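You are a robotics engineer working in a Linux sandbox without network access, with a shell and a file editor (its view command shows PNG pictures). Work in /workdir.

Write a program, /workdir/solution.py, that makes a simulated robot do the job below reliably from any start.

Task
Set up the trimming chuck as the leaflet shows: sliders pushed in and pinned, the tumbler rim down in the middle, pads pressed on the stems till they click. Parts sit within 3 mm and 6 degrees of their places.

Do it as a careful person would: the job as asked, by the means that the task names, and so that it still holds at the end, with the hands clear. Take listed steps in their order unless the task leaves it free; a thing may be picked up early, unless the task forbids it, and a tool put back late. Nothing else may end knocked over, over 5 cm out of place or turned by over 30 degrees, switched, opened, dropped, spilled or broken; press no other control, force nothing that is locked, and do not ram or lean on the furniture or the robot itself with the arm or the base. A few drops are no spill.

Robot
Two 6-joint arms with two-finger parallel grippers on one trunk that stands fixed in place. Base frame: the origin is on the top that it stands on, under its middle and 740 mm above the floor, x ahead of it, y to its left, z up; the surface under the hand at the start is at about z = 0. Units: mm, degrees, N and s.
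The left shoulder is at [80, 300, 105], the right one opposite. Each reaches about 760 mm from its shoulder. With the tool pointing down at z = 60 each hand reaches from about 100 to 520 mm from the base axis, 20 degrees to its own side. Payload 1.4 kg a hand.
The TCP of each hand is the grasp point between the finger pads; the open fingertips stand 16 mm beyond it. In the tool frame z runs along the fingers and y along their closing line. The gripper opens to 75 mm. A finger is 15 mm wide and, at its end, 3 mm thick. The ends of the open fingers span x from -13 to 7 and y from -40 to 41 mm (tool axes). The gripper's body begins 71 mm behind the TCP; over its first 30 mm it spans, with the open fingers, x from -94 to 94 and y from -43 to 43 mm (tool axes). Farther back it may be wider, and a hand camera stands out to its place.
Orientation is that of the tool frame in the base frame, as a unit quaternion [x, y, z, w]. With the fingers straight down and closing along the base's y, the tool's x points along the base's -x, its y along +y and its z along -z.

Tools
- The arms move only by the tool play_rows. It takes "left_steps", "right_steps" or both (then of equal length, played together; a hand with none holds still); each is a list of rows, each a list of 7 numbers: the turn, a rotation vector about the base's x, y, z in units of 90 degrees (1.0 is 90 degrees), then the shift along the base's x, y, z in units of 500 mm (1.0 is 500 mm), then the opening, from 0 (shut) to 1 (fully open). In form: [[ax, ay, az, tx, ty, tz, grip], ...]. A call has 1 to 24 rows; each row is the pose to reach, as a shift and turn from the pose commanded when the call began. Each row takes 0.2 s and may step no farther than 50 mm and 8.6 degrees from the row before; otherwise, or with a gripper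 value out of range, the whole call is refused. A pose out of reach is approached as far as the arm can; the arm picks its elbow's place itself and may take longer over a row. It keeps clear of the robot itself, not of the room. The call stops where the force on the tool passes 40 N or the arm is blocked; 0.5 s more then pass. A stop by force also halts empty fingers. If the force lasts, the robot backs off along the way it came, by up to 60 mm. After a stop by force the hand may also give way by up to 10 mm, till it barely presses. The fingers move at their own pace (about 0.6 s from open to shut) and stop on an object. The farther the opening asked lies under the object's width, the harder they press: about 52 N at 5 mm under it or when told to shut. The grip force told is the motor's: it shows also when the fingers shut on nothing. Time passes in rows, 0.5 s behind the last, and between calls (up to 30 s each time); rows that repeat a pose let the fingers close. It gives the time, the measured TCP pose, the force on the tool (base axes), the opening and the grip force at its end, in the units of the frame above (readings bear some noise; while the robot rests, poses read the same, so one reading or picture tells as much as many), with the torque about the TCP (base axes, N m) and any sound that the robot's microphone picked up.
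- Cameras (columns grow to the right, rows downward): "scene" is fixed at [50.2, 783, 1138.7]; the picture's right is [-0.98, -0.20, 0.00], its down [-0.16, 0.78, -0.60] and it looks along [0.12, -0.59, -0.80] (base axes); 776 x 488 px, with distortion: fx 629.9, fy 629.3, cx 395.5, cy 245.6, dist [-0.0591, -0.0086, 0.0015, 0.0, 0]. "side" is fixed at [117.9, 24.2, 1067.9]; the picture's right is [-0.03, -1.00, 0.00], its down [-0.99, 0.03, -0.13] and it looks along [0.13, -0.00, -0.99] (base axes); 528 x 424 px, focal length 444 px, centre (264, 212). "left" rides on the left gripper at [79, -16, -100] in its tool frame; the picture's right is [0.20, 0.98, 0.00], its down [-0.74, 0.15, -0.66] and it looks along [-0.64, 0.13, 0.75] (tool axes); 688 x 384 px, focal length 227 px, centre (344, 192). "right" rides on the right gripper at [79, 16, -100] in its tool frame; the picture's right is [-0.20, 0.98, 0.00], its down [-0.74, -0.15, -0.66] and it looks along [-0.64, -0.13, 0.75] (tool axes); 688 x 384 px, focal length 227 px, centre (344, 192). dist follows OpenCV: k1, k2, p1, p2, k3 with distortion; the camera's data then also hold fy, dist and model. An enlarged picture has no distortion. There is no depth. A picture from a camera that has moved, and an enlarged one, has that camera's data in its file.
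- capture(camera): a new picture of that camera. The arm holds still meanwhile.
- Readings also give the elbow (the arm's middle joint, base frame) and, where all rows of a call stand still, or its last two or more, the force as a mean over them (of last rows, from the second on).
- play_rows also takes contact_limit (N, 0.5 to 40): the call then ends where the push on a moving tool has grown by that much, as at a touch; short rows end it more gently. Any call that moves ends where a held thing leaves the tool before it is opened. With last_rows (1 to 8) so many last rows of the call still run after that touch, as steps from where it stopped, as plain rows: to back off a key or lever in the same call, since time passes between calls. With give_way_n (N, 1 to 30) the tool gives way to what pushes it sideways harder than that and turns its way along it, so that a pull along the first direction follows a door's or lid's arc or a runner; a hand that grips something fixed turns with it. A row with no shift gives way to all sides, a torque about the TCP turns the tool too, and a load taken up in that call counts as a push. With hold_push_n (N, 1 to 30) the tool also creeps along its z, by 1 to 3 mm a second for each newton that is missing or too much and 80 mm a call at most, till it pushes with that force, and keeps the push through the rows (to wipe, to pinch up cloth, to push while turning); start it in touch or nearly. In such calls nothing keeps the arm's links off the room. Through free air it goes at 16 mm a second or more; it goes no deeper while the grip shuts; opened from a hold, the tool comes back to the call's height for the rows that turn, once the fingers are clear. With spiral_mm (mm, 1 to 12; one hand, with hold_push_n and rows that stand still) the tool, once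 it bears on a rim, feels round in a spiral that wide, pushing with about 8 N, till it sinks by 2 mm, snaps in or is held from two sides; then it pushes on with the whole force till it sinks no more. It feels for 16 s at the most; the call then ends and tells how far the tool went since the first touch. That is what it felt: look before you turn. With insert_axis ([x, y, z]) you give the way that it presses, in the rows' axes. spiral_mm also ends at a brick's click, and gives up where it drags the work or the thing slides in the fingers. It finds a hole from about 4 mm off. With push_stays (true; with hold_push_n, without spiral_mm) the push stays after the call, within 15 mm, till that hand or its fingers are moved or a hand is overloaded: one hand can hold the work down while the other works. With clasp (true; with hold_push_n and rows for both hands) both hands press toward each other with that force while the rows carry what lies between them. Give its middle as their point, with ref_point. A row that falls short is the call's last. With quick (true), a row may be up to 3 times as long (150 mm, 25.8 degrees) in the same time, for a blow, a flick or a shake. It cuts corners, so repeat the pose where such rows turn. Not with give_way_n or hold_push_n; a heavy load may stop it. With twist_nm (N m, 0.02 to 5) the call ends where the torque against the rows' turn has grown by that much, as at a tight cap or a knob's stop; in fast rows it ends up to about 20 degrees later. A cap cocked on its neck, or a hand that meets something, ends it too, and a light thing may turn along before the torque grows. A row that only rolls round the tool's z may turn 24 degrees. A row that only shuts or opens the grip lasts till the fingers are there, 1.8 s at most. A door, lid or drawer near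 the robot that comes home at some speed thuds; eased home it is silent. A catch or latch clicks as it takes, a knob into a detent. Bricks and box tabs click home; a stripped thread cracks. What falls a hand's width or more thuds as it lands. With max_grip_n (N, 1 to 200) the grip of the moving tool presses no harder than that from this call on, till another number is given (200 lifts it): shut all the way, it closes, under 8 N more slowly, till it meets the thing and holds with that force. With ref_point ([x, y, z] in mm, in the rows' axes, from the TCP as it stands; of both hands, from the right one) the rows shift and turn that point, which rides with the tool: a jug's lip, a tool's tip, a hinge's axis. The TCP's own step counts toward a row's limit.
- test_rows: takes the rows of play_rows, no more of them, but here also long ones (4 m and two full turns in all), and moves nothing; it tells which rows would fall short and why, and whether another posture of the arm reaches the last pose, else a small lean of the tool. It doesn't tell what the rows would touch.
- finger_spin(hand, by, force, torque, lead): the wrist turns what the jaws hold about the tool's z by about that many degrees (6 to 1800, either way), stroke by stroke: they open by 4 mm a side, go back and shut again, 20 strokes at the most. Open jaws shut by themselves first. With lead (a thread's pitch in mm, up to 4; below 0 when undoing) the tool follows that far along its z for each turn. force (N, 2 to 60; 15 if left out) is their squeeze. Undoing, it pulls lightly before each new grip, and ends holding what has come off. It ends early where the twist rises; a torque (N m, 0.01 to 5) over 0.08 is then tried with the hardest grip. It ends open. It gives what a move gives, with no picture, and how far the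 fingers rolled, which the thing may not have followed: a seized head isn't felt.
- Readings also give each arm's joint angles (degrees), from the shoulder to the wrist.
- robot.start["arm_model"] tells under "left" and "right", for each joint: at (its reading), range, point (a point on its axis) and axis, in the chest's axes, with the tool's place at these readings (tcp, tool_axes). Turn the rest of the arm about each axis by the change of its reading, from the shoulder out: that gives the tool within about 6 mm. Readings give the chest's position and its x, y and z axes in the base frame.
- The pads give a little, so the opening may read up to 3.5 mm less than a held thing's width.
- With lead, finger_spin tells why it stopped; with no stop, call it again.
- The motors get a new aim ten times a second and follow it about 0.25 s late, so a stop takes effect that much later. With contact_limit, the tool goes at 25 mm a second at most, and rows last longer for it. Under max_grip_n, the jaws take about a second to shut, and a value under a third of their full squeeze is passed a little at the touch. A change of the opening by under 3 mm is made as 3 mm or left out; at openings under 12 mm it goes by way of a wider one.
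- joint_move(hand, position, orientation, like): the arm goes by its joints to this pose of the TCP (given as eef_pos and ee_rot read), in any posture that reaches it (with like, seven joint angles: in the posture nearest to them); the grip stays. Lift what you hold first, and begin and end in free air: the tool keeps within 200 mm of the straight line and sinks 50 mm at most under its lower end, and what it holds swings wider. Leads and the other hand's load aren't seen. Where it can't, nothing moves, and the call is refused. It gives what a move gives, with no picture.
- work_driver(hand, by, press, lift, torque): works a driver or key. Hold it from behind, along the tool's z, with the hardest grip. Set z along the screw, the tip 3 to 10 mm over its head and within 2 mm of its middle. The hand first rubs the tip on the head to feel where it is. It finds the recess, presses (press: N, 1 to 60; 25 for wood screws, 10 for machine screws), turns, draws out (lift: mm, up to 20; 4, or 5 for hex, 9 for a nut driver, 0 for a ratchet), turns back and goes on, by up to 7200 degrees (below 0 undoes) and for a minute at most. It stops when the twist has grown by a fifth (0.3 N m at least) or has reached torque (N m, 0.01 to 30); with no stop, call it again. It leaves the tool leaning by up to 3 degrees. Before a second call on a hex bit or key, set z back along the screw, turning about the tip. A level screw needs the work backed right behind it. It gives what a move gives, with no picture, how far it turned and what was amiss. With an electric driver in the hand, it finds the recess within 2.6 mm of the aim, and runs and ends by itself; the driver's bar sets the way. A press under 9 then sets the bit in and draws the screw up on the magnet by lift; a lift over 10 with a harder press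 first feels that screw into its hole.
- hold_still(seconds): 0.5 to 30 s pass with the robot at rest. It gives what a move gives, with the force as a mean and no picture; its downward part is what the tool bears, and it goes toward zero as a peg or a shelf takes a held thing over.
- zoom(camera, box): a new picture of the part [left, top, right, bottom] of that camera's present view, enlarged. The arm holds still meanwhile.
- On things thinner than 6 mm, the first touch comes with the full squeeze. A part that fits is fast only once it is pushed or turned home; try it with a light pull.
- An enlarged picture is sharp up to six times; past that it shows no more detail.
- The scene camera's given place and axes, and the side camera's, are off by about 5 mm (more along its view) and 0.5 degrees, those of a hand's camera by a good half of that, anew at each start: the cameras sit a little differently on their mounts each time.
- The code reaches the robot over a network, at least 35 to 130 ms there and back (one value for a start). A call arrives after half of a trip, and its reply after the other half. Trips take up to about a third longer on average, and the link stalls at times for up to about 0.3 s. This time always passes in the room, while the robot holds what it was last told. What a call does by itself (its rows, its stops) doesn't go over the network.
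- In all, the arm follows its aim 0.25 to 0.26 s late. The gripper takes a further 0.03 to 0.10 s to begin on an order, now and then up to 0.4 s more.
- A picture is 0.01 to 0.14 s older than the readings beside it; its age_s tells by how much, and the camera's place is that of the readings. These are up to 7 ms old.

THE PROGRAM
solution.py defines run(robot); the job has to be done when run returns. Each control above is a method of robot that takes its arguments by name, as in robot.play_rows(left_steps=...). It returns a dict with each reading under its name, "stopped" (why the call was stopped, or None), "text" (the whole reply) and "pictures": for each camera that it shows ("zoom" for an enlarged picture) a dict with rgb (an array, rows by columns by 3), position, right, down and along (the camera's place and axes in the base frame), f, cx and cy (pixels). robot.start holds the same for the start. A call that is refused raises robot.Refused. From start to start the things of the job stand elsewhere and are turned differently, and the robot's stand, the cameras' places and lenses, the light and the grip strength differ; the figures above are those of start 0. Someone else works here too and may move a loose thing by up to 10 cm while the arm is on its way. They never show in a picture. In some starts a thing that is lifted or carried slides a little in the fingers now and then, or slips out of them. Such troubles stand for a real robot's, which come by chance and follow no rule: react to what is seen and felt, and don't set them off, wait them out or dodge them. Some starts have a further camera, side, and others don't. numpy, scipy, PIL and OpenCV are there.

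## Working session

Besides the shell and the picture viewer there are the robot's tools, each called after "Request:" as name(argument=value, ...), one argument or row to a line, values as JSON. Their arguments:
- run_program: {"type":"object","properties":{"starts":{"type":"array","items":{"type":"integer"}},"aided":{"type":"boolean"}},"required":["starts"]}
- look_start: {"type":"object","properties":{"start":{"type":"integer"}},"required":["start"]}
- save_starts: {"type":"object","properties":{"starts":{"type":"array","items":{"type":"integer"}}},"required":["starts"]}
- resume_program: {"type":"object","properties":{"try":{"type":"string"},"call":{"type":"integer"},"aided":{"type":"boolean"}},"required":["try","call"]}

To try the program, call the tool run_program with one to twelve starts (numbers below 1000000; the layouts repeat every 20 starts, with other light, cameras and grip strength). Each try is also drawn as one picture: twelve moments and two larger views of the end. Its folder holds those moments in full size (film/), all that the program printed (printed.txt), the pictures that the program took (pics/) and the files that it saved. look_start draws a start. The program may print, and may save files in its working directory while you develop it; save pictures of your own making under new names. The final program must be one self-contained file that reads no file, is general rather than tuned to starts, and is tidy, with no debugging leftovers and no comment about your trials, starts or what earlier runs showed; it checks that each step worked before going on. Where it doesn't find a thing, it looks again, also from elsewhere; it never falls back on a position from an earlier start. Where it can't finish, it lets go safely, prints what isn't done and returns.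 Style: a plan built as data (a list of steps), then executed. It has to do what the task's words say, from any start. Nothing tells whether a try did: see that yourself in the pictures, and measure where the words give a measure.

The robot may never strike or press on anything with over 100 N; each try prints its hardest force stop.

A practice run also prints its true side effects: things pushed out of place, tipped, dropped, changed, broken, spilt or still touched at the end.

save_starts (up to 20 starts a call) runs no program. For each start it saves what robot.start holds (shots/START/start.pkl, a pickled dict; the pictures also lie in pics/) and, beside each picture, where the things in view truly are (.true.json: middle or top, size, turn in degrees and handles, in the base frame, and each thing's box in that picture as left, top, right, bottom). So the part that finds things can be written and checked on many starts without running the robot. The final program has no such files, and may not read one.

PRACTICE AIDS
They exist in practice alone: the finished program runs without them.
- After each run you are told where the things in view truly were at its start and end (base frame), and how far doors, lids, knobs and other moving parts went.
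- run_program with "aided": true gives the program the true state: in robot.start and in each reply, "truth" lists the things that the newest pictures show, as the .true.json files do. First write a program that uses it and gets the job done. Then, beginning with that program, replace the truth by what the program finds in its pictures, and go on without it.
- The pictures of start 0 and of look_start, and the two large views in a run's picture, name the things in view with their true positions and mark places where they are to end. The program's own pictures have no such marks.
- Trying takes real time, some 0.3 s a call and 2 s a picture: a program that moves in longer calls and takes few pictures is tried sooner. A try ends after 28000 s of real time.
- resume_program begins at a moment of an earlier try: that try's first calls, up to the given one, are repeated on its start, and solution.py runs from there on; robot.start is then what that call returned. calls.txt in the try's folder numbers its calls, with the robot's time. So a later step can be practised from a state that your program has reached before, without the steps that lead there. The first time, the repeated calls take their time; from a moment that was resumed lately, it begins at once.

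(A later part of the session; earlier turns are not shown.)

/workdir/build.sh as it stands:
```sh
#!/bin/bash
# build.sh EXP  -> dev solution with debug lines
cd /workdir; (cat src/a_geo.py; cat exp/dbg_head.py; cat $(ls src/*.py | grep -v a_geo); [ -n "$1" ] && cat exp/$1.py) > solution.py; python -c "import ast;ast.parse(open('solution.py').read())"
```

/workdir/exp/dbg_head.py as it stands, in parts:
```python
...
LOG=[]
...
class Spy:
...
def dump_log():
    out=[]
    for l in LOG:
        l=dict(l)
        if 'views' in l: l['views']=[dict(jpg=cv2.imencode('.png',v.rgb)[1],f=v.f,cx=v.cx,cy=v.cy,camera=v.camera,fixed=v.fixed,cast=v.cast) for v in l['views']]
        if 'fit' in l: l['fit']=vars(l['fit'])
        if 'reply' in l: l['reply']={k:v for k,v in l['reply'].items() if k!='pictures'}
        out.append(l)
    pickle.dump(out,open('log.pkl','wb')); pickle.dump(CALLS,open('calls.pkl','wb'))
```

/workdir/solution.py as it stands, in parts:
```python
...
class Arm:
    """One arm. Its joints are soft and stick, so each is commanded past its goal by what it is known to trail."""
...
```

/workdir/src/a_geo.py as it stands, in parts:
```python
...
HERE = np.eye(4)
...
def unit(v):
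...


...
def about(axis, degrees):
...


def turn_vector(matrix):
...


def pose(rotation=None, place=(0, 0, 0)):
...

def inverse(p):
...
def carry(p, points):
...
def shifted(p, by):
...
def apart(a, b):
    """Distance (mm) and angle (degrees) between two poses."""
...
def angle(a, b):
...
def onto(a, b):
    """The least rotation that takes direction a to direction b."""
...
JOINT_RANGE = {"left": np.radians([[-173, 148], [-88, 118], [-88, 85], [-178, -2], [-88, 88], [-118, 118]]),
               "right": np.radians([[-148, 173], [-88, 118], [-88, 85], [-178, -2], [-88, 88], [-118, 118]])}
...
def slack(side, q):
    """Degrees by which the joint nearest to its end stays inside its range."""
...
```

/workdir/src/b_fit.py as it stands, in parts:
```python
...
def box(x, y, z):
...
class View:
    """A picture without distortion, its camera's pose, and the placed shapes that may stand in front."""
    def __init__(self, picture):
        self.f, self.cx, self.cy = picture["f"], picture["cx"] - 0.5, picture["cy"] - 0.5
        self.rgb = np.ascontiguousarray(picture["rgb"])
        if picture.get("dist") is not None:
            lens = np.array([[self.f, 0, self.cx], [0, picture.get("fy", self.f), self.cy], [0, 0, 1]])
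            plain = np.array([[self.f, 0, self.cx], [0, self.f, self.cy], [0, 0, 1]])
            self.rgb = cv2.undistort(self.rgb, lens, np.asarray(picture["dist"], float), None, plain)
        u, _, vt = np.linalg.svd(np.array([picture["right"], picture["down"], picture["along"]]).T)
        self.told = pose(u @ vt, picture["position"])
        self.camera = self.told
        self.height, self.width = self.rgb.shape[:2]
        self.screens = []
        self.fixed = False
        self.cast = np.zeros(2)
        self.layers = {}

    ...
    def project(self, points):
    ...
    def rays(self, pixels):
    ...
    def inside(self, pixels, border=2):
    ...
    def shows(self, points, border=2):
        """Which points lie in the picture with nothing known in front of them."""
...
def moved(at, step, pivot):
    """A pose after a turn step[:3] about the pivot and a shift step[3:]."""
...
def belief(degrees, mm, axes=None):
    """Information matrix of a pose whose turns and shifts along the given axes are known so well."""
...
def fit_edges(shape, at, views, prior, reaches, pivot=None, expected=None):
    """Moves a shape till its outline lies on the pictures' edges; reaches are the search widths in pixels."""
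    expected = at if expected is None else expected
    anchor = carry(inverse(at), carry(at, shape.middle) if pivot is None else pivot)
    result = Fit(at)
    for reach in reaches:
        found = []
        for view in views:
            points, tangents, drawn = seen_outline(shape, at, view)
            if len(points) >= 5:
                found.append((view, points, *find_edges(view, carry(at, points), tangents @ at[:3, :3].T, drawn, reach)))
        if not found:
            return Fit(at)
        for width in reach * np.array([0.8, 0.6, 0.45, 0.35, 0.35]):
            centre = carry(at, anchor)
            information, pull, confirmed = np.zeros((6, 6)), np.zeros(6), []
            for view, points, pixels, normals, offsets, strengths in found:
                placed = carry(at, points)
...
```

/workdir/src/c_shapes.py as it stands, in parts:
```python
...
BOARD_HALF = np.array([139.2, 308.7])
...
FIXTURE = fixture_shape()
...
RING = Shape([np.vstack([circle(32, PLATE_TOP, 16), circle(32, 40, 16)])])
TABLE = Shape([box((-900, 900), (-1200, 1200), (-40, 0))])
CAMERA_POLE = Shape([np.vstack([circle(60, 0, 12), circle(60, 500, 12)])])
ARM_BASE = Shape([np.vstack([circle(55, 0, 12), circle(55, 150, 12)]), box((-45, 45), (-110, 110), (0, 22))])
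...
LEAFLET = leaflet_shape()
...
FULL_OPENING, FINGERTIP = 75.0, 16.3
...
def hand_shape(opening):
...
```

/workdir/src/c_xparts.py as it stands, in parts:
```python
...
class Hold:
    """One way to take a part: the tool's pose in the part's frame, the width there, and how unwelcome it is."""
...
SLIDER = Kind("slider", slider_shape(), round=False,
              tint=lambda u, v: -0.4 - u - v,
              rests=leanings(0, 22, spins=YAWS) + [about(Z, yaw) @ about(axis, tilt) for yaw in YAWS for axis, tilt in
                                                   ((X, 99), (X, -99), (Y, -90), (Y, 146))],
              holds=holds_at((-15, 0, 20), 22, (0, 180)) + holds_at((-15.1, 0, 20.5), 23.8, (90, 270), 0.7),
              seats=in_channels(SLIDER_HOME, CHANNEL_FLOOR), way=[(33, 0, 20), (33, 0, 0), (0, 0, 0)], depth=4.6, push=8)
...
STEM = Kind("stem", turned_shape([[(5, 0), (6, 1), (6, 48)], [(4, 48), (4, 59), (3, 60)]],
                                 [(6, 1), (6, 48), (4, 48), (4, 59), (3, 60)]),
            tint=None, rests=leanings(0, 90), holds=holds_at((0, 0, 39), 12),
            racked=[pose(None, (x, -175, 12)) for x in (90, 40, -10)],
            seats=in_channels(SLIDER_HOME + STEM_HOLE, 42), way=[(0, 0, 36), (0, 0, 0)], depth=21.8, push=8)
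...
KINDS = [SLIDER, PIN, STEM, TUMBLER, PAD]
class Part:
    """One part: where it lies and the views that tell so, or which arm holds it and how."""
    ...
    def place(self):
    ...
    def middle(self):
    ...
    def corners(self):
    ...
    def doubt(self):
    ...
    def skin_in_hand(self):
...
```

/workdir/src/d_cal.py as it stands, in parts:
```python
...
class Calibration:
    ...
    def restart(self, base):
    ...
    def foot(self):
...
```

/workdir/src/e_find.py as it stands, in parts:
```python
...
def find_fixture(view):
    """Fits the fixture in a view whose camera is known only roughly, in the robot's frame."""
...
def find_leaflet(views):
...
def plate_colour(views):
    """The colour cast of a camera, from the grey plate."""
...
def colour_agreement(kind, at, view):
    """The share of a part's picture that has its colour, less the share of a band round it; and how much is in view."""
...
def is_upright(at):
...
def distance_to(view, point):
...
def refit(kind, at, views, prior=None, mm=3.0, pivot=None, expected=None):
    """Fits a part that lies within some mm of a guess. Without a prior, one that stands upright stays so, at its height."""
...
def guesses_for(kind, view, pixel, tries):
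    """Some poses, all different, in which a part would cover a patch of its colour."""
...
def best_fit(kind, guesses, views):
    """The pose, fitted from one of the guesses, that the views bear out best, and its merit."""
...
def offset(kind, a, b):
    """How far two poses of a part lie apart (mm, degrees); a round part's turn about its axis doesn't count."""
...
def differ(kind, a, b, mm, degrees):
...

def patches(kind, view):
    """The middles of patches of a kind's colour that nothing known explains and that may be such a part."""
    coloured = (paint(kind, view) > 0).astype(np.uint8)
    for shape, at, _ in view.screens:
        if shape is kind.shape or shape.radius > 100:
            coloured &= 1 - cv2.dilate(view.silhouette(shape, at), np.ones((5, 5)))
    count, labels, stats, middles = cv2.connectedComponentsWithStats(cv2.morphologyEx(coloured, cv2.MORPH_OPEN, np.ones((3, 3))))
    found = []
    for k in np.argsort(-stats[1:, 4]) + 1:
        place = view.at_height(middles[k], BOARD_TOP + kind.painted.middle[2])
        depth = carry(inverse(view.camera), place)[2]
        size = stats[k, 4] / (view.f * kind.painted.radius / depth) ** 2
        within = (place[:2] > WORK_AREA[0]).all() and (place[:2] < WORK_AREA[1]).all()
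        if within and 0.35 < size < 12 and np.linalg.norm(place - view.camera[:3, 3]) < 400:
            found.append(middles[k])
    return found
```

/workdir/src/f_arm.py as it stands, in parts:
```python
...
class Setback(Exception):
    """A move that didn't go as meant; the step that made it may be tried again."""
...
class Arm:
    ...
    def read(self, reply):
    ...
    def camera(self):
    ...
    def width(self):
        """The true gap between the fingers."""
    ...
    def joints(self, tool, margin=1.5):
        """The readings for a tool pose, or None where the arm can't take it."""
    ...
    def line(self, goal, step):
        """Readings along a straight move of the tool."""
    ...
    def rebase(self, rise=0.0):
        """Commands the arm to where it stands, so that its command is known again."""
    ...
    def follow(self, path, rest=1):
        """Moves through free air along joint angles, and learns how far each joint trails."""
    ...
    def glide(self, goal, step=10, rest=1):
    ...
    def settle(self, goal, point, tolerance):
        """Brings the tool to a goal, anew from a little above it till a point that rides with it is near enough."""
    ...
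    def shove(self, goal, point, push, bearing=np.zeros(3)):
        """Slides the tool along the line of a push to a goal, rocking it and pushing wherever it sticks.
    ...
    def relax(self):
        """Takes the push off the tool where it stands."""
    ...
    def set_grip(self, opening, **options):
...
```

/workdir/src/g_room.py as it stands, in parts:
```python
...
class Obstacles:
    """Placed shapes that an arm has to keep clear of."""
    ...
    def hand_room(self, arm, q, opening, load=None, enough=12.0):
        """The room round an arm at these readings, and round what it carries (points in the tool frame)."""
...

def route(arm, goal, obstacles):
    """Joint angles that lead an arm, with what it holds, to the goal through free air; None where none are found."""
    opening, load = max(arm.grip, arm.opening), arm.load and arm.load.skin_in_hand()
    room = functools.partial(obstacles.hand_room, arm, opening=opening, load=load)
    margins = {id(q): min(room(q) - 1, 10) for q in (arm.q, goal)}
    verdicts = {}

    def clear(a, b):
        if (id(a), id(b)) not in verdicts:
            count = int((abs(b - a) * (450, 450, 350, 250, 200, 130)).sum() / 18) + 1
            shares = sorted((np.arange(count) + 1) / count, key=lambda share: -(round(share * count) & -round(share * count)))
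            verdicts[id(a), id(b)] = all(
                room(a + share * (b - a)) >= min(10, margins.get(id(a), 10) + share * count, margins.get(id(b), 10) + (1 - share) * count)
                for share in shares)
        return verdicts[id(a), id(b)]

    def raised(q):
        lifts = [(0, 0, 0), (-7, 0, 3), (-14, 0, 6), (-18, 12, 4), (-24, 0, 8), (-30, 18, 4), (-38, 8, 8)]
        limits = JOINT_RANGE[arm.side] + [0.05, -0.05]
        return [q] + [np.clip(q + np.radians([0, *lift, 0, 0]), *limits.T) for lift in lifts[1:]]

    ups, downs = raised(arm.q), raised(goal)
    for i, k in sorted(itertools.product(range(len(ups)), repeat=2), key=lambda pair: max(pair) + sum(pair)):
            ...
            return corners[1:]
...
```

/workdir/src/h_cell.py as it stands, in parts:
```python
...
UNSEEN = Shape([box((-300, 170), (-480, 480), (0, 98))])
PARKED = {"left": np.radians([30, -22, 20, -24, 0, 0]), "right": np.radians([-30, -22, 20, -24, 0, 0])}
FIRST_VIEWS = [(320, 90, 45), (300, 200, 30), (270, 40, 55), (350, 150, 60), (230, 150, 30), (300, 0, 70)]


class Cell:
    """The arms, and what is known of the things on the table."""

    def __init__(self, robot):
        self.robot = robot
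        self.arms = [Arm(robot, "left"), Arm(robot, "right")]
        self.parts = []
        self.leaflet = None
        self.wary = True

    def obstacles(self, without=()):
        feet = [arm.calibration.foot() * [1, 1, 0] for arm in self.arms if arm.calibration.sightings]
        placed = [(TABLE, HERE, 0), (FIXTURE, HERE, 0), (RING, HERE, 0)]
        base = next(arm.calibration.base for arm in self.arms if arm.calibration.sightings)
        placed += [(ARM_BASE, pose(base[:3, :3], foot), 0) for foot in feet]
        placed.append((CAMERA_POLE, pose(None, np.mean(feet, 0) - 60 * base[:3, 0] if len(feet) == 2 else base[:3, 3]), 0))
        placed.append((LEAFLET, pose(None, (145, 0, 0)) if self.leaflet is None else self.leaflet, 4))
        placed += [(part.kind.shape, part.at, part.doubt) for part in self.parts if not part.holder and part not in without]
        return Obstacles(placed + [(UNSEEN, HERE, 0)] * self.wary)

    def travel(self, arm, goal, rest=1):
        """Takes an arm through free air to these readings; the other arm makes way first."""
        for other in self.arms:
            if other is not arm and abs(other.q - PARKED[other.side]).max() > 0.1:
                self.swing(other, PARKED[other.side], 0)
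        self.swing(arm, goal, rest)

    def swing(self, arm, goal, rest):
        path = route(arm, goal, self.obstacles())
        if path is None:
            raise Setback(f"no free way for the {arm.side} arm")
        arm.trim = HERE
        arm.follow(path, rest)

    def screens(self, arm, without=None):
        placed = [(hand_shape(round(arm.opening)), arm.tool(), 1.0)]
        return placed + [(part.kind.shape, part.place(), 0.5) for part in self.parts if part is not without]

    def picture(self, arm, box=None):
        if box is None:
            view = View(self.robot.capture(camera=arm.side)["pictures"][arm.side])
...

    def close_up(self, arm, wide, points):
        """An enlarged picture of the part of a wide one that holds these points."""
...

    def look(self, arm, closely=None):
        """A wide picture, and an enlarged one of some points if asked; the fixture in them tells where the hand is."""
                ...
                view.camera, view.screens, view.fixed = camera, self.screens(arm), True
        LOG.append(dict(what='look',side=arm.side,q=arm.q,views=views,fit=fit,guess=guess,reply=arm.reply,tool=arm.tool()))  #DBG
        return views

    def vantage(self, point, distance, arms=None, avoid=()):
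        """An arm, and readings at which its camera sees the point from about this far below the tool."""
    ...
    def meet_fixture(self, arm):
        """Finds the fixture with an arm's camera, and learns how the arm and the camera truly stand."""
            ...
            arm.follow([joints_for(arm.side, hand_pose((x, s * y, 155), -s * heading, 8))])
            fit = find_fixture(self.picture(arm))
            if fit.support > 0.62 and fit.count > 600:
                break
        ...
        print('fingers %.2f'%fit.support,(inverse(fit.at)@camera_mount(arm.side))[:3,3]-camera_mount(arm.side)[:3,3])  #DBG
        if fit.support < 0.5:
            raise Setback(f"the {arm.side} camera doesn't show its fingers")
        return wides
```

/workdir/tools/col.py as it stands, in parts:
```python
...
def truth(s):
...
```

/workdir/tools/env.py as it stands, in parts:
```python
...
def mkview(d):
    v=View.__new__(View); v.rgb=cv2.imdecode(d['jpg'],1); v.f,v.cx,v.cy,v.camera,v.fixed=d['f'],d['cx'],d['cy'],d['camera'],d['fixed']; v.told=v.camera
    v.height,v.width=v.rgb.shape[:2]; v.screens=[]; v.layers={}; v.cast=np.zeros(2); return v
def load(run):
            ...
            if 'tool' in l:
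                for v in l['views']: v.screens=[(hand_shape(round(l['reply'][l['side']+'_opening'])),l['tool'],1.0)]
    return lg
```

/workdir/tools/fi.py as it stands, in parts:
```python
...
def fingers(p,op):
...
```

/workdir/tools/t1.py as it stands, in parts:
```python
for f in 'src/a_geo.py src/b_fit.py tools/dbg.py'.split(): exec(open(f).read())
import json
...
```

```bash
cd /workdir && python - <<'EOF'
p='src/h_cell.py'; s=open(p).read()
a=s.index('class Cell:'); b=s.index('    def close_up(')
s=s[:a]+'''class Cell:
    """The arms, and what is known of the things on the table."""

    def __init__(self, robot):
        self.robot = robot
        self.arms = [Arm(robot, "left"), Arm(robot, "right")]
        self.parts = [Part(STEM, at, 0.5, []) for at in STEM.racked]
        self.leaflet = pose(None, (145, 0, 0))
        self.unseen = SEARCH_GRID
        self.wary = True

    def of_kind(self, kind):
        return [part for part in self.parts if part.kind is kind]

    def loose(self, kind):
        return [part for part in self.of_kind(kind) if part.seat is None and not part.holder]

    def seated(self, kind, seat):
        return next((part for part in self.of_kind(kind) if part.seat == seat), None)

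    def obstacles(self, *without, blanket=False):
        feet = [arm.calibration.foot() * [1, 1, 0] for arm in self.arms if arm.calibration.sightings]
        placed = [(TABLE, HERE, 0), (FIXTURE, HERE, 0), (RING, HERE, 0), (LEAFLET, self.leaflet, 4)]
        base = next(arm.calibration.base for arm in self.arms if arm.calibration.sightings)
        placed += [(ARM_BASE, pose(base[:3, :3], foot), 0) for foot in feet]
        placed.append((CAMERA_POLE, pose(None, np.mean(feet, 0) - 60 * base[:3, 0] if len(feet) == 2 else base[:3, 3]), 0))
        placed += [(part.kind.shape, part.at, part.doubt()) for part in self.parts if not part.holder and part not in without]
        return Obstacles(placed + [(UNSEEN, HERE, 0)] * (self.wary or blanket))

    def travel(self, arm, goal, rest=1):
        """Takes an arm through free air to these readings; the other arm makes way first."""
        for other in self.arms:
            if other is not arm:
                self.park(other)
        self.swing(arm, goal, rest)

    def park(self, arm):
        if abs(arm.q - PARKED[arm.side]).max() > 0.1:
            self.swing(arm, PARKED[arm.side], 0)

    def swing(self, arm, goal, rest):
        path = route(arm, goal, self.obstacles(), self.obstacles(blanket=True))
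        if path is None:
            raise Setback(f"no free way for the {arm.side} arm")
        arm.trim = HERE
        arm.follow(path, rest)

    def screened(self, view, *without):
        """A view that knows what may stand in front of these parts."""
        view = copy.copy(view)
        view.screens = [view.hand, (LEAFLET, self.leaflet, 0)]
        view.screens += [(part.kind.shape, part.place(), 0.5) for part in self.parts if part not in without]
        return view

    def placed(self, view, arm):
        view.camera, view.cast = arm.camera(), arm.cast
        view.hand = (hand_shape(round(arm.width())), arm.tool(), 1.0)
        return self.screened(view)

    def picture(self, arm, box=None):
        if box is None:
            return self.placed(View(self.robot.capture(camera=arm.side)["pictures"][arm.side]), arm)
        return self.placed(View(self.robot.zoom(camera=arm.side, box=box)["pictures"]["zoom"]), arm)

'''+s[b:]
s=s.replace('''            for view in views:
                view.camera, view.screens, view.fixed = camera, self.screens(arm), True
''','''            views = [self.placed(view, arm) for view in views]
''')
s=s.replace("tool=arm.tool()))  #DBG","tool=arm.tool(),width=arm.width(),n=self.robot.n,parts=[(p.kind.name,p.place(),p.merit,p.seat,bool(p.holder)) for p in self.parts]))  #DBG")
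s=s.replace('''        if fit.support < 0.5:
            raise Setback(f"the {arm.side} camera doesn't show its fingers")
        return wides
''','''        if fit.support < 0.5:
            raise Setback(f"the {arm.side} camera doesn't show its fingers")
        arm.cast = plate_colour(wides)
        for view in wides:
            view.cast = arm.cast
        return wides

    def get_bearings(self):
        """Calibrates both arms on the fixture, and finds the leaflet."""
        for arm in self.arms:
            arm.rebase(4)
            arm.follow([PARKED[arm.side]], 0)
        wides = []
        for arm in self.arms:
            wides += self.meet_fixture(arm)
            if arm is self.arms[0]:
                self.park(arm)
        self.leaflet = find_leaflet(wides).at
        for view in wides[1:4] + wides[5:]:
            self.notice(view)

    # ------------------------------------------------------------ keeping track of the parts

    def notice(self, view, *studied):
        """Brings the loose parts up to date with a wide picture."""
        for kind in KINDS:
            if kind.tint is None:
                continue
            verdicts = {part: self.verdict(part, view) for part in self.loose(kind) if part not in studied}
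            doubted = [part for part, verdict in verdicts.items() if verdict != "fine"]
            for pixel in patches(kind, self.screened(view, *doubted)):
                known = next((part for part in doubted if covers(kind, part.at, view, pixel)), None)
                self.identify(kind, view, pixel, known, 3)
                doubted = [part for part in doubted if part is not known]
            self.parts = [part for part in self.parts if part not in doubted or verdicts[part] != "gone"]
            surplus = len(self.of_kind(kind)) - len(kind.seats)
            if surplus > 0:
                weakest = sorted(self.loose(kind), key=lambda part: part.merit + (part in studied))[:surplus]
                self.parts = [part for part in self.parts if part not in weakest or part.merit > 0.65]
        view = self.screened(view)
        self.unseen = self.unseen[~(view.shows(self.unseen, 14) & (np.linalg.norm(self.unseen - view.camera[:3, 3], axis=1) < 330))]

    def verdict(self, part, view):
        """What a view says of a loose part: that it is fine, gone, or worth a new fit."""
        distance = distance_to(view, part.middle())
        if distance > 380 or not view.inside(view.project(part.middle()), 8):
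            return "fine"
        agreement, share = colour_agreement(part.kind, part.at, self.screened(view, part))
        if share < 0.6:
            return "fine"
        news = all(angle(part.middle() - view.camera[:3, 3], part.middle() - old.camera[:3, 3]) > 20
                   or distance < 0.8 * distance_to(old, part.middle()) for old in part.views)
        unsure = part.merit < 0.75 or not is_upright(part.at)
        return "gone" if agreement < 0.2 else "unsure" if agreement < 0.5 or (unsure and news) else "fine"

    def identify(self, kind, view, pixel, known, tries):
        """Fits a part to a patch of its colour, along with its earlier views where it hasn't moved since."""
        views = [view]
        guesses = guesses_for(kind, self.screened(view, known), pixel, tries)
        at, score = best_fit(kind, guesses + [known.at] * bool(known) if known else guesses, [self.screened(view, known)])
        if known and known.views:
            both = views + sorted(known.views, key=lambda old: distance_to(old, known.middle()) / old.f ** 0.5)[:2]
            joint_at, joint_score = best_fit(kind, [at, known.at, *guesses], [self.screened(v, known) for v in both])
            if joint_score > score - 0.17:
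                at, score, views = joint_at, joint_score, both
        print('   id',kind.name,'known' if known else 'new',carry(at,kind.shape.middle).round(),'tilt %.0f merit %.2f views %d'%(angle(at[:3,2],Z),score,len(views)))  #DBG
        if known:
            if score > min(0.45, known.merit):
                known.at, known.merit, known.views = at, score, views
        elif score > 0.45 and all(offset(kind, at, part.place())[0] > kind.painted.radius for part in self.of_kind(kind)):
            self.parts.append(Part(kind, at, score, views))

    def missing(self, kinds):
        return [kind for kind in kinds if sum(part.merit >= 0.5 for part in self.of_kind(kind)) < len(kind.seats)]

    def search(self, kinds, near=None):
        """Looks round, first at the board or near a given point, till all parts of these kinds are known."""
        while self.missing(kinds) and len(self.unseen):
            beyond = np.maximum(abs(self.unseen[:, :2]) - BOARD_HALF, 0) if near is None else self.unseen[:, :2] - near[:2]
            weights = np.exp(-np.linalg.norm(beyond, axis=1) / 70)
            spacing = np.linalg.norm(self.unseen[:, None] - self.unseen, axis=2)
            best = (np.exp(-(spacing / 90) ** 2) @ weights).argmax()
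            point = self.unseen[best]
            self.unseen = self.unseen[spacing[best] > 30]
            arm, q = self.vantage(point, 125, [arm for arm in self.arms if not arm.load])
            print('  search',point,arm and arm.side,len(self.unseen),[k.name for k in self.missing(kinds)])  #DBG
            if arm:
                self.travel(arm, q)
                self.notice(self.look(arm)[0])

    def study(self, arm, part):
        """Looks closely at a part that lies before the hand; tells whether it is there, and forgets it if not."""
        kind = part.kind
        wide, close = self.look(arm, carry(pose(None, part.middle()), box(*[np.array([-1, 1]) * (0.6 * kind.shape.radius + 8)] * 3)))
        at, score = best_fit(kind, [part.at], [self.screened(close, part)])
        if score > 0.74 and is_upright(at) or kind.tint is None:
            part.at, part.merit, part.views = at, score, [close]
        else:
            part.merit = min(part.merit, 0.4)
            for view in (close, wide):
                pixel = next((p for p in patches(kind, self.screened(view, part)) if covers(kind, part.at, view, p)), None)
                if pixel is not None and part.merit < 0.7:
                    self.identify(kind, view, pixel, part, 7)
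        print('   study',kind.name,part.middle(),'tilt %.0f merit %.2f'%(angle(part.at[:3,2],Z),part.merit),'first %.2f'%score)  #DBG
        LOG[-1]['fitted']=[(kind.name,part.at)]  #DBG
        found = part.merit > 0.5
        if not found:
            self.parts.remove(part)
        self.notice(wide, part)
        return found
''')
s=s.replace("guesses + [known.at] * bool(known) if known else guesses","guesses + [known.at] if known else guesses")
s=s.replace('''FIRST_VIEWS =''','''SEARCH_GRID = np.array(list(itertools.product(np.arange(-275, 180, 35.0), np.arange(-455, 440, 35.0), (24,))))
FIRST_VIEWS =''')
s=s.replace("            fit = find_fixture(self.picture(arm))\n","            view = self.picture(arm)\n            view.screens = [view.hand]\n            fit = find_fixture(view)\n")
open(p,'w').write(s)

p='src/b_fit.py'; s=open(p).read()
s=s.replace("        self.screens = []\n        self.fixed = False\n","        self.screens, self.hand = [], None\n").replace("        self.told = pose(u @ vt, picture[\"position\"])\n        self.camera = self.told\n","        self.camera = pose(u @ vt, picture[\"position\"])\n")
open(p,'w').write(s)

p='src/e_find.py'; s=open(p).read()
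s=s.replace('''def patches(''','''def covers(kind, at, view, pixel):
    """Whether a pixel lies on or next to a part."""
    sight = carry(at, kind.painted.middle) - view.camera[:3, 3]
    return np.linalg.norm(np.cross(sight, unit(view.rays(pixel)))) < kind.painted.radius + 4


def patches(''')
open(p,'w').write(s)

p='src/g_room.py'; s=open(p).read()
a=s.index('def route(')
s=s[:a]+'''LIFTS = np.radians([(0, *lift, 0, 0) for lift in ((0, 0, 0), (-7, 0, 3), (-14, 0, 6), (-18, 12, 4), (-24, 0, 8),
                                                  (-30, 18, 4), (-38, 8, 8))])
SWEEP = np.array([450, 450, 350, 250, 200, 130])


def route(arm, goal, obstacles, overhead):
    """Joint angles that lead an arm, with what it holds, to the goal through free air; None where none are found.

    It rises, crosses and comes down. A long crossing clears the overhead obstacles as well if it can."""
    opening, load = max(arm.grip, arm.width()), arm.load and arm.load.skin_in_hand()
    low, high = (JOINT_RANGE[arm.side] + [0.05, -0.05]).T
    ups, downs = ([tuple(end)] + [tuple(np.clip(end + lift, low, high)) for lift in LIFTS[1:]] for end in (arm.q, goal))
    tight = {end: min(obstacles.hand_room(arm, np.array(end), opening, load) - 1, 10) for end in (ups[0], downs[0])}

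    @functools.lru_cache(None)
    def clear(start, end, things):
        a, b = np.array(start), np.array(end)
        count = int(abs(b - a) @ SWEEP / 18) + 1
        coarse_first = sorted(range(1, count + 1), key=lambda k: -(k & -k))
        return all(things.hand_room(arm, a + k / count * (b - a), opening, load)
                   >= min(10, tight.get(start, 10) + k, tight.get(end, 10) + count - k) for k in coarse_first)

    far = apart(arm.tool(), arm.tool(goal))[0] > 90
    for crossing in [overhead] * bool(far) + [obstacles]:
        for i, k in sorted(itertools.product(range(len(LIFTS)), repeat=2), key=lambda pair: max(pair) + sum(pair)):
            if (clear(ups[i], downs[k], crossing) and (i == 0 or clear(ups[0], ups[i], obstacles))
                    and (k == 0 or clear(downs[k], downs[0], obstacles))):
                return [np.array(q) for q in [ups[i]] * bool(i) + [downs[k]] * bool(k)] + [goal]
    return None
'''
open(p,'w').write(s)

open('src/i_plan.py','w').write('''

# ---------------------------------------------------------------- choosing a grasp

STANDOFF, LIFT, APPROACH_GAP, RELEASE_GAP = 48.0, 30.0, 15.0, 9.0


def drawn_back(tool, mm):
    return shifted(tool, -mm * tool[:3, 2])


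def motion(kind, at, goal):
    """The motion that takes a part from one pose to another, with no needless turn of a round part about its axis."""
    if not kind.round:
        return goal @ inverse(at)
    rotation = onto(at[:3, 2], goal[:3, 2])
    return pose(rotation, goal[:3, 3] - rotation @ at[:3, 3])


def strain(arm, tool):
    """How awkward a pose is for an arm; endless where it can't take it."""
    q = arm.joints(tool, 3) if tool[2, 2] < -0.3 else None
    if q is None:
        return math.inf
    return 5 / slack(arm.side, q) + 3 * (1 + tool[2, 2]) + abs(q[5]) / 3 + abs(q[4]) / 2 + 4 * max(0, -q[2] - 0.6)


def tightness(arm, tools, opening, obstacles):
    """How cramped the hand is in the worst of some poses; endless where it doesn't fit or reach."""
    path, room = [arm.joints(tool, 2) for tool in tools], 6.0
    if any(q is None for q in path):
        return math.inf
    for q in path:
        room = obstacles.hand_room(arm, q, opening, enough=room)
        if room < 0:
            return math.inf
    return 5 / (room + 1)


class Choice:
    """Tool poses to choose from, each with what it costs; their room is checked only when it matters."""

    def __init__(self, arm, options, check):
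        ranked = [(cost + strain(arm, tool), tool, goal) for cost, tool, goal in options]
        self.ranked = sorted((option for option in ranked if option[0] < math.inf), key=lambda option: option[0])
        self.bound = self.ranked[0][0] if self.ranked else math.inf
        self.check = check

    @functools.cached_property
    def best(self):
        best = (math.inf, None, None)
        for cost, tool, goal in self.ranked:
            if cost + 1 < best[0]:
                best = min(best, (cost + self.check(tool, goal), tool, goal), key=lambda option: option[0])
        return best


class Goal:
    """Where a part is to be put down, the points that lead there, and how unwelcome that place is."""

    def __init__(self, at, way, seat=None, cost=0.0):
        self.at, self.way, self.seat, self.cost = at, way, seat, cost


def seat_goal(kind, seat):
    at = kind.seats[seat]
    return Goal(at, kind.way @ at[:3, :3].T, seat)


def ways_to_take(arm, part, hold, obstacles):
    def check(tool, _):
        tools = [drawn_back(tool, mm) for mm in (0, 12, 28, STANDOFF)] + [shifted(tool, LIFT * Z)]
        return tightness(arm, tools, hold.width + APPROACH_GAP, obstacles)

    return Choice(arm, [(0, part.at @ spin @ hold.tool, None) for spin in part.kind.spins], check)


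def ways_to_put(arm, kind, hold, goals, obstacles):
    def check(tool, goal):
        tools = [tool, *(shifted(tool, point) for point in (*goal.way[:-1], goal.way[1:].mean(0) + 10 * Z))]
        return tightness(arm, tools + [drawn_back(tool, 15), drawn_back(tool, 35)], hold.width + RELEASE_GAP, obstacles)

    return Choice(arm, [(goal.cost, goal.at @ spin @ hold.tool, goal) for goal in goals for spin in kind.spins], check)


class Grasp:
    def __init__(self, cost, arm, part, hold, tool, goal):
        self.cost, self.arm, self.part, self.hold, self.tool, self.goal = cost, arm, part, hold, tool, goal


def choose_grasp(cell, parts, goals, dislike):
    """The handiest way to take one of these parts so that the same hold puts it at one of the goals, or None."""
    kind, best = parts[0].kind, None
    obstacles = {part: cell.obstacles(part) for part in parts}
    anywhere = cell.obstacles(*[part for part in parts if len(parts) == 1])
    options = []
    for hold in sorted(kind.holds, key=lambda hold: hold.cost) + [None]:
        if hold is None or len(options) >= 40:
            for bound, extra, arm, part, held, take, put in sorted(options, key=lambda option: option[0]):
                if (best is None or bound + 2 < best.cost) and put.best[0] < math.inf:
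                    cost = extra + take.best[0] + put.best[0]
                    if cost < (best.cost if best else math.inf):
                        best = Grasp(cost, arm, part, held, take.best[1], put.best[2])
            options = []
        if hold is None or best and hold.cost + 3 > best.cost:
            continue
        for arm in cell.arms:
            takes = [(part, ways_to_take(arm, part, hold, obstacles[part])) for part in parts]
            takes = [(part, take) for part, take in takes if take.ranked]
            put = takes and ways_to_put(arm, kind, hold, goals, anywhere)
            for part, take in takes if put and put.ranked else ():
                extra = hold.cost + dislike(arm, part, hold)
                options.append((extra + take.bound + put.bound, extra, arm, part, hold, take, put))
    return best
''')
EOF
cat > tools/pl.py <<'EOF'
exec(open('tools/col.py').read().split("if __name__")[0])
class FakeRobot: n=0
def part_pose(kind,c,t,lean_dir=None):
    R=about(Z,t['yaw']+(90 if kind is SLIDER else 0))
    if t['tilt']:
        if abs(t['tilt'])>60: R=about(Z,t['yaw'])@about(Y,t['tilt'])
        else:
            d=unit([c[0]*(abs(c[0])>125),c[1]*(abs(c[1])>290),0]) if abs(c[0])>125 or abs(c[1])>290 else X
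            R=about(np.cross(Z,d),t['tilt'])@R
    return pose(R,c-R@kind.shape.middle)
def mkcell(s):
    r=FakeRobot(); r.start=pickle.load(open(f'shots/{s}/start.pkl','rb')); cell=Cell(r); cell.wary=False
    T=truth(s); pc=np.array([t for n,c,t in T if n=='plate'][0]['centre'])*[1,1,0]
    for a in cell.arms: a.calibration.restart(pose(None,-pc)); a.calibration.sightings=[1]; a.q=PARKED[a.side]
    n,c,t=[x for x in T if x[0]=='leaflet'][0]; R=about(Z,t['yaw']+90); cell.leaflet=pose(R,c*[1,1,0]-R@[96,0,0])
    cell.parts=[Part(k,part_pose(k,c,t),.9,[]) for k in KINDS for n,c,t in T if n==k.name]
    return cell
if __name__=='__main__':
  print([(k.name,len(k.holds)) for k in KINDS])
  for s in [int(a) for a in sys.argv[1:]]:
    cell=mkcell(s); out=[]; t0=time.time()
    for k in KINDS:
        for i in range(len(k.seats)):
            goals=[seat_goal(k,j) for j in range(len(k.seats)) if not cell.seated(k,j)]
            if not cell.loose(k): out.append('MISSING'); continue
            g=choose_grasp(cell,cell.loose(k),goals,lambda *a:0)
            if g is None: p=cell.loose(k)[0]; out.append('NONE %s %s T%.0f'%(k.name,p.middle().round(),angle(p.at[:3,2],Z))); j=goals[0].seat
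            else: p=g.part; j=g.goal.seat; out.append('%s%d%s:%.0f/%.0f'%(k.name[:2],j,g.arm.side[0].upper(),g.cost,angle(g.hold.tool[:3,2],-Z)*np.sign(g.hold.tool[2,0])*-1))
            p.at=k.seats[j]; p.seat=j
    print(s,'%.0fs'%(time.time()-t0),' '.join(out))
EOF
python tools/pl.py 0 1 3 7 9
```

```text
[('slider', 336), ('pin', 84), ('stem', 84), ('tumbler', 82), ('pad', 84)]
0 2s sl1L:3/-0 sl2L:3/-0 sl0L:3/10 pi2L:4/-0 pi0L:4/10 pi1L:5/10 st2R:2/10 st0R:3/20 st1R:3/20 tu0L:3/20 pa2R:4/10 pa0R:5/20 pa1R:5/20
1 2s sl1L:3/-0 sl2L:3/-0 sl0L:3/10 pi2L:4/-0 pi0L:4/10 pi1L:5/10 st2R:2/10 st0R:3/20 st1R:3/20 tu0L:3/20 pa2R:4/10 pa0R:5/20 pa1R:5/20
3 3s sl0L:3/-0 sl1L:3/-0 sl2L:4/-0 pi0L:4/-0 pi2L:4/-0 pi1L:5/-0 st2L:2/10 st1L:2/10 st0L:3/20 tu0L:2/10 pa1L:3/-0 NONE pad [ 161. -260.   17.] T90 NONE pad [  66. -330.   17.] T90
7 2s sl1L:3/-0 sl2L:4/-0 sl0L:3/10 pi2L:4/-0 pi0L:4/10 pi1L:5/10 st2R:2/10 st0R:3/20 st1R:3/20 tu0R:10/70 pa2R:4/10 pa1R:5/20 NONE pad [  52. -330.   17.] T90
9 2s sl1L:3/-0 sl2L:3/-0 sl0L:9/-20 pi2L:4/-0 pi0L:4/10 NONE pin [130. 267.  21.] T90 st2R:2/10 st0R:3/20 st1R:3/20 tu0L:3/20 pa2R:4/10 pa0R:5/20 pa1R:5/20
```

```bash
cd /workdir && cat > src/j_work.py <<'EOF'


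# ---------------------------------------------------------------- taking parts and setting them down

PINCH = np.array([0, 0, 9.0])


def pinched(kind, hold, seen):
    """A part's pose in the tool frame once the fingers have centred and squared it."""
    meant = inverse(hold.tool)
    change = motion(kind, meant, seen)
    step = np.r_[turn_vector(change) * Y, (carry(change, PINCH) - PINCH) * [1, 0, 1]]
    return moved(meant, step, PINCH)


class Fitter(Cell):
    """The cell's handiwork."""

    def take(self, grasp):
        """Picks a part up. Gives False, with nothing touched, where a close look calls for a new plan."""
        arm, part, kind, hold, tool = grasp.arm, grasp.part, grasp.part.kind, grasp.hold, grasp.tool
        arm.grip = min(FULL_OPENING, hold.width + APPROACH_GAP)
        self.travel(arm, arm.joints(drawn_back(tool, STANDOFF), 0))
        for lowered in (False, True):
            planned = part.at
            there = self.study(arm, part) and not differ(kind, planned, part.at, 8, 10)
            tool = motion(kind, planned, part.at) @ tool
            if not there or tightness(arm, [tool, drawn_back(tool, 15)], arm.grip - 3, self.obstacles(part)) == math.inf:
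                if lowered:
                    arm.glide(drawn_back(arm.tool(), STANDOFF))
                return False
            if not lowered:
                arm.follow(arm.line(drawn_back(tool, 30), 10), 0)
                arm.glide(tool, 6)
        if apart(arm.tool(), tool)[0] > 1.5:
            arm.settle(tool, carry(tool, PINCH), 1.2)
        in_hand = pinched(kind, hold, inverse(arm.tool()) @ part.at)
        arm.set_grip(0, max_grip_n=kind.squeeze)
        print('   closed',arm.opening,arm.reply[arm.side+'_grip_force'],(in_hand@hold.tool)[:3,3])  #DBG
        if not -5 < arm.opening - hold.width < 3:
            arm.set_grip(hold.width + APPROACH_GAP)
            arm.glide(drawn_back(arm.tool(), STANDOFF))
            raise Setback(f"the fingers didn't close on the {kind.name}")
        arm.load, part.holder, part.in_hand, part.width, part.seat = part, arm, in_hand, hold.width, None
        arm.glide(shifted(arm.tool(), LIFT * Z), 6, 0)
        return True

    def regard(self, arm, *points):
        """Looks at the held part, and at some points beside it, to learn just how it sits in the fingers."""
        part, kind = arm.load, arm.load.kind
        wide, close = self.look(arm, np.vstack([part.corners(), *points]))
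        tool, views = arm.tool(), [self.screened(close, part)]
        pivot, expected = carry(tool, PINCH), part.place()
        fit = refit(kind, expected, views, belief((0.3, 2, 0.3), (1, 0.15, 0.7), tool[:3, :3]), 2, pivot)
        if fit.support < 0.7:
            prior = belief((0.5, 8, 0.5), (3, 0.3, 3), tool[:3, :3])
            slid = [moved(expected, np.r_[tool[:3, 1] * math.radians(degrees), tool[:3, :3] @ (x, 0, z)], pivot)
                    for degrees in (0, -15, 15) for x, z in ((0, 0), (-5, 0), (5, 0), (0, 6), (0, 12))]
            fits = [fit] + [refit(kind, at, views, prior, 3, pivot) for at in slid]
            fit = max(fits, key=lambda fit: fit.support * fit.count ** 0.3)
        ch=inverse(tool)@motion(kind,expected,fit.at)@tool; print('   regard %.2f'%fit.support,fit.count,carry(ch,PINCH)-PINCH,np.degrees(turn_vector(ch)),'trim',LOG[-1]['views'][0].camera[:3,3]-LOG[-1]['guess'][:3,3])  #DBG
        LOG[-1]['fitted']=[(kind.name,fit.at)]  #DBG
        if fit.support > 0.45:
            part.in_hand = inverse(tool) @ fit.at
        self.notice(wide)
        return close

    def tool_for(self, arm, at):
        """The tool's pose at which its load has this pose."""
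        return motion(arm.load.kind, arm.load.place(), at) @ arm.tool()

    def bring(self, arm, goals):
        """Carries the load to a little above one of the goals, and gives that goal."""
        part = arm.load
        for _ in range(4):
            hold = Hold(inverse(part.in_hand), part.width, 0)
            _, tool, goal = ways_to_put(arm, part.kind, hold, goals, self.obstacles()).best
            if goal is None:
                return None
            self.travel(arm, arm.joints(shifted(tool, goal.way[0]), 0))
            self.regard(arm)
            distance, degrees = apart(tool, self.tool_for(arm, goal.at))
            if distance < 6 and degrees < 6:
                break
        return goal

    def insert(self, arm, goal):
        """Lowers the load from above its seat into it; tells whether it went in."""
        kind = arm.load.kind
        landing = shifted(goal.at, goal.way[1])
        for miss in MISSES:
            mouth = shifted(landing, (kind.depth + 3) * Z)
            arm.glide(self.tool_for(arm, shifted(mouth, 4 * Z)), 6)
            self.regard(arm, mouth[:3, 3] - 6 * Z)
            mouth, bottom = shifted(mouth, miss), shifted(landing, miss)
            arm.settle(self.tool_for(arm, mouth), mouth[:3, 3], 0.6)
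            short = arm.shove(self.tool_for(arm, bottom), bottom[:3, 3], -kind.push * Z)
            if short < 2.5:
                break
            arm.relax()
        else:
            return False
        if len(goal.way) > 2:
            arm.relax()
            arm.shove(shifted(arm.tool(), -goal.way[1]), carry(goal.at, kind.shape.middle), -kind.push * unit(goal.way[1]), -3 * Z)
        return True

    def let_go(self, arm):
        part = arm.load
        arm.relax()
        part.at = part.place()
        arm.set_grip(part.width + RELEASE_GAP)
        arm.load, part.holder, part.views = None, None, []
        arm.glide(drawn_back(arm.tool(), 35), 7)
        return part

    def inspect(self, arm, part, seat):
        """Looks closely at a part that should be in a seat."""
        kind, at = part.kind, part.kind.seats[seat]
        wide, close = self.look(arm, carry(at, kind.shape.corners * 1.3))
        guess = motion(kind, part.at, at) @ part.at
        fit = refit(kind, guess, [self.screened(close, part)], belief(2, 2), 3)
        print('   inspect %.2f'%fit.support,fit.count,(inverse(at)@fit.at)[:3,3],'%.1f'%offset(kind,at,fit.at)[1],'felt',(inverse(at)@part.at)[:3,3])  #DBG
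        LOG[-1]['fitted']=[(kind.name,fit.at)]  #DBG
        part.at, part.seat = fit.at, seat


MISSES = np.array([(0, 0, 0), (0, 0, 0), (1.2, 0, 0), (-0.6, 1, 0), (-0.6, -1, 0)])
EOF
cat >> exp/dbg_head.py <<'EOF'
class Pk(pickle.Pickler):
    def persistent_id(s,o):
        if isinstance(o,Spy): return 'robot'
        if isinstance(o,Kind): return 'K'+o.name
        if isinstance(o,Shape):
            for k in KINDS:
                if o is k.shape: return 'S'+k.name
        if isinstance(o,dict) and ('smooth' in o or 'shades' in o): return 'layers'
        if isinstance(o,dict) and 'time_s' in o: return 'reply'
    def reducer_override(s,o):
        if type(o).__module__=='<run_path>' and not isinstance(o,type): return (dict,(),) if False else NotImplemented
        return NotImplemented
def checkpoint(cell,name):
    import types; m=types.ModuleType('<run_path>'); m.__dict__.update(globals()); sys.modules[Cell.__module__]=m
    Pk(open('ck_%s.pkl'%name,'wb')).dump(cell); print('CK',name,cell.robot.n,'t=%.0f cpu=%.0f'%(max(a.reply['time_s'] for a in cell.arms),time.process_time()))
def restore(robot):
    f='/workdir/resume.txt'
    if robot.start['time_s']<1: return None
    import types; m=types.ModuleType('<run_path>'); m.__dict__.update(globals()); sys.modules[Cell.__module__]=m
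    class Up(pickle.Unpickler):
        def persistent_load(s,p):
            if p=='robot': return robot
            if p=='layers': return {}
            if p=='reply': return robot.start
            k=[k for k in KINDS if k.name==p[1:]][0]; return k if p[0]=='K' else k.shape
    path,n=open(f).read().split(); robot.n=int(n)
    return Up(open('/workdir/'+path,'rb')).load()
_out=None
def print(*a,**k):
    global _out
    import builtins
    if _out is None: _out=open('out.txt','w')
    builtins.print(*a,**k,file=_out,flush=True)
    if a and isinstance(a[0],str) and not a[0].startswith((' ','CK','fing')): builtins.print(*a,**k)
EOF
sed -i 's/,fixed=v.fixed,cast=v.cast/,cast=v.cast/' exp/dbg_head.py
sed -i "s/v.f,v.cx,v.cy,v.camera,v.fixed=d\['f'\],d\['cx'\],d\['cy'\],d\['camera'\],d\['fixed'\]; v.told=v.camera/v.f,v.cx,v.cy,v.camera=d['f'],d['cx'],d['cy'],d['camera']/; s/v.cast=np.zeros(2)/v.cast=d.get('cast',np.zeros(2))/; s/round(l\['reply'\]\[l\['side'\]+'_opening'\])/round(l.get('width',75))/" tools/env.py
cat > exp/e10.py <<'EOF'
def run(robot):
    try: main(Spy(robot))
    finally: dump_log()
def main(robot):
    cell=restore(robot)
    if cell is None:
        cell=Fitter(robot); cell.get_bearings(); cell.search(KINDS); cell.wary=False
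        checkpoint(cell,'found')
    for kind in KINDS[:2]:
        for tries in range(6):
            goals=[seat_goal(kind,j) for j in range(len(kind.seats)) if not cell.seated(kind,j)]
            if not goals: break
            g=choose_grasp(cell,cell.loose(kind),goals,lambda *a:0)
            print(' take',kind.name,g.arm.side,g.goal.seat,g.cost)
            if not cell.take(g): continue
            goal=cell.bring(g.arm,[g.goal]); ok=cell.insert(g.arm,goal); part=cell.let_go(g.arm); cell.inspect(g.arm,part,goal.seat)
            checkpoint(cell,kind.name+str(goal.seat))
EOF
./build.sh e10
```

```text
(no output)
```

Request:
run_program(
  starts=[1],
  aided=true,
)

```text
start 1: the program crashed; ended at 168 s after 111 calls; force stops 0; side effects: none; picture: runs/015_start1/film.png
truly, at the start (base frame, mm): jaw slider middle [488.0, 234.0, 26.0], turned -165.0 degrees; locking pin middle [445.0, 315.0, 30.0], turned -90.0 degrees; jaw stem middle [445.0, -125.0, 42.0], turned -90.0 degrees; jaw slider middle [360.0, 225.0, 26.0], turned 0.0 degrees; locking pin middle [390.0, 315.0, 30.0], turned -90.0 degrees; jaw stem middle [395.0, -125.0, 42.0], turned -90.0 degrees; jaw slider middle [244.0, 226.0, 26.0], turned 11.0 degrees; locking pin middle [335.0, 315.0, 30.0], turned -90.0 degrees; jaw stem middle [345.0, -125.0, 42.0], turned -90.0 degrees; upturned tumbler middle [175.0, -100.0, 43.0], turned 138.0 degrees; jaw pad middle [478.0, -255.0, 22.0], turned -180.0 degrees; jaw pad middle [315.0, -259.0, 22.0], turned -73.0 degrees; jaw pad middle [314.0, -205.0, 22.0], turned 90.0 degrees; chuck plate middle [355.0, 50.0, 28.0], turned -90.0 degrees; chuck board middle [355.0, 50.0, 14.0], turned -90.0 degrees; chuck leaflet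 middle [637.0, 82.0, 133.0], turned -91.0 degrees
truly, at the end (base frame, mm): jaw slider middle [488.0, 234.0, 26.0], turned -165.0 degrees; locking pin middle [445.0, 315.0, 30.0], turned -90.0 degrees; jaw stem middle [445.0, -125.0, 42.0], turned -90.0 degrees; jaw slider middle [325.0, -1.0, 50.0], turned -120.0 degrees; locking pin middle [390.0, 315.0, 30.0], turned -90.0 degrees; jaw stem middle [395.0, -125.0, 42.0], turned -90.0 degrees; jaw slider middle [326.0, 101.0, 50.0], turned 120.0 degrees; locking pin middle [335.0, 315.0, 30.0], turned -90.0 degrees; jaw stem middle [345.0, -125.0, 42.0], turned -90.0 degrees; upturned tumbler middle [175.0, -100.0, 43.0], turned 138.0 degrees; jaw pad middle [478.0, -255.0, 22.0], turned -180.0 degrees; jaw pad middle [315.0, -259.0, 22.0], turned -73.0 degrees; jaw pad middle [314.0, -205.0, 22.0], turned 90.0 degrees; chuck plate middle [355.0, 50.0, 28.0], turned -90.0 degrees; chuck board middle [355.0, 50.0, 14.0], turned -90.0 degrees; chuck leaflet middle [637.0, 82.0, 133.0], turned -91.0 degrees
Traceback (most recent call last):
  File "solution.py", line 1799, in run
    try: main(Spy(robot))
         ~~~~^^^^^^^^^^^^
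  File "solution.py", line 1811, in main
    print(' take',kind.name,g.arm.side,g.goal.seat,g.cost)
                            ^^^^^
AttributeError: 'NoneType' object has no attribute 'arm'
```

```bash
cd /workdir && cat runs/015_start1/out.txt | cut -c1-170
```

```text
fingers 0.98 [-1.63  0.96  1.67]
fingers 0.98 [ 0.11 -2.55 -2.11]
   id slider new [-111.  176.   25.] tilt 0 merit 0.85 views 1
   id slider new [  5. 175.  26.] tilt 0 merit 0.83 views 1
   id pin new [-20. 265.  29.] tilt 0 merit 0.80 views 1
   id pin new [ 35. 265.  29.] tilt 0 merit 0.72 views 1
   id pin new [ 91. 265.  29.] tilt 0 merit 0.72 views 1
   id tumbler new [-180. -151.   42.] tilt 0 merit 0.90 views 1
   id pad new [ -42. -255.   22.] tilt 0 merit 0.55 views 1
   id slider new [133. 185.  25.] tilt 0 merit 0.85 views 1
   id pin known [ 90. 265.  29.] tilt 0 merit 0.77 views 2
   id pin known [ 35. 265.  29.] tilt 0 merit 0.73 views 2
   id pad known [ -41. -254.   22.] tilt 0 merit 0.86 views 2
  search [  40. -280.   24.] right 200 ['pad']
   id pad new [ -38. -308.   22.] tilt 0 merit 0.89 views 1
   id pad new [ 123. -304.   22.] tilt 0 merit 0.89 views 1
CK found 35 t=56 cpu=14
 take slider left 2 3.175159619527509
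   study slider [  5.72 175.    24.74] tilt 0 merit 0.85 first 0.85
   id pin known [ 35. 265.  29.] tilt 0 merit 0.75 views 3
   id tumbler new [ 14. 535.  25.] tilt 99 merit 0.35 views 1
   study slider [  5.91 174.95  24.82] tilt 0 merit 0.88 first 0.88
   closed 21.1 60.0 [-1.1   0.   -0.89]
   regard 0.75 210 [-0.4   0.07  0.98] [-0.05  1.62 -0.01] trim [ 0.41  0.71 -0.25]
   regard 0.70 197 [-0.03 -0.02  0.02] [ 0.02  0.01 -0.02] trim [-1.14 -1.57 -0.3 ]
     settle [-1.68  1.91 -1.45]
     settle [-0.27  0.75 -1.89]
     settle [ 2.46 -1.57  2.64]
     settle [-0.37 -0.79  0.35]
     shove 0.0 N short 0.1 [-0.74  0.16  0.07] [1.0, 0.1, 1.0] 0
     shove 0.0 N short -0.5 [ 0.16 -0.52 -0.48] [-3.1, 3.7, -0.5] 0
     shove 4.0 N short -1.4 [ 0.4   0.58 -1.44] [-2.3, 1.1, 3.6] 0
     shove 8.0 N short -1.9 [ 0.09  0.48 -1.94] [-1.8, 1.3, 7.7] 0
     shove 0.0 N short 28.6 [-14.28 -24.82  -0.03] [2.0, -4.2, 4.0] 0
     shove 0.0 N short 14.0 [ -6.94 -12.18  -0.33] [-1.0, 0.4, 2.3] 0
     shove 0.0 N short 11.7 [-6.07 -9.99  0.03] [0.9, -5.2, 3.6] 0
     shove 4.0 N short 0.0 [-0.76  0.42  0.13] [-3.4, 0.2, 2.9] 0
     shove 4.0 N short -0.9 [-0.35  1.23 -0.31] [-3.2, -4.3, 3.5] 0
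     shove 8.0 N short -2.6 [ 0.56  2.64 -0.23] [-6.2, -4.4, 2.2] 0
     shove 8.0 N short -2.8 [ 0.79  2.83 -0.29] [-5.0, -7.1, 3.7] 0
   inspect 0.63 330 [-0.29 -0.33  0.01] 0.6 felt [-0.04  0.2  -0.52]
CK slider2 76 t=116 cpu=15
 take slider left 1 3.49224901712301
   study slider [-110.84  174.96   24.51] tilt 0 merit 0.90 first 0.90
   id pin known [ 35. 265.  29.] tilt 0 merit 0.75 views 3
   study slider [-110.84  175.17   24.89] tilt 0 merit 0.89 first 0.89
   closed 22.7 60.2 [ 1.13  0.   -0.49]
   regard 0.90 405 [-0.1  -0.06 -0.7 ] [-0.48 -0.23 -0.14] trim [-0.24 -0.2  -0.86]
   regard 0.90 404 [ 0.01 -0.05 -0.01] [-0.14 -0.01 -0.08] trim [-0.37  0.44 -0.17]
     settle [-1.22  0.62 -2.04]
     settle [ 0.12 -0.61 -0.18]
     shove 0.0 N short -1.0 [-0.21  0.35 -1.03] [0.8, 0.5, 0.5] 0
     shove 0.0 N short -0.8 [ 0.    0.46 -0.8 ] [2.1, -0.4, 0.4] 0
     shove 4.0 N short -1.3 [ 0.29  0.75 -1.33] [-1.2, 0.8, 3.4] 0
     shove 8.0 N short -1.5 [ 0.4   0.96 -1.53] [-0.8, -0.3, 7.9] 0
     shove 0.0 N short 28.8 [-14.74  24.78  -0.33] [-2.6, 2.1, 1.2] 0
     shove 0.0 N short 17.0 [-9.07 14.36 -0.22] [-2.6, 3.8, 1.1] 0
     shove 0.0 N short 14.0 [-7.8  11.71  0.14] [-3.6, 4.3, 3.3] 0
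     shove 4.0 N short 2.8 [-0.78  2.82  0.11] [-0.8, 0.4, 4.2] 0
     shove 4.0 N short -2.0 [ 0.79 -1.87 -0.21] [-4.8, 3.7, 1.8] 0
     shove 4.0 N short -2.4 [ 0.66 -2.38 -0.29] [-4.1, 4.1, 1.2] 0
     shove 8.0 N short -3.7 [ 1.47 -3.37  0.01] [-7.4, 7.4, 1.1] 0
   inspect 0.73 430 [ 0.2  -1.31 -1.73] 0.9 felt [-0.88  1.   -0.79]
CK slider1 111 t=167 cpu=17
```

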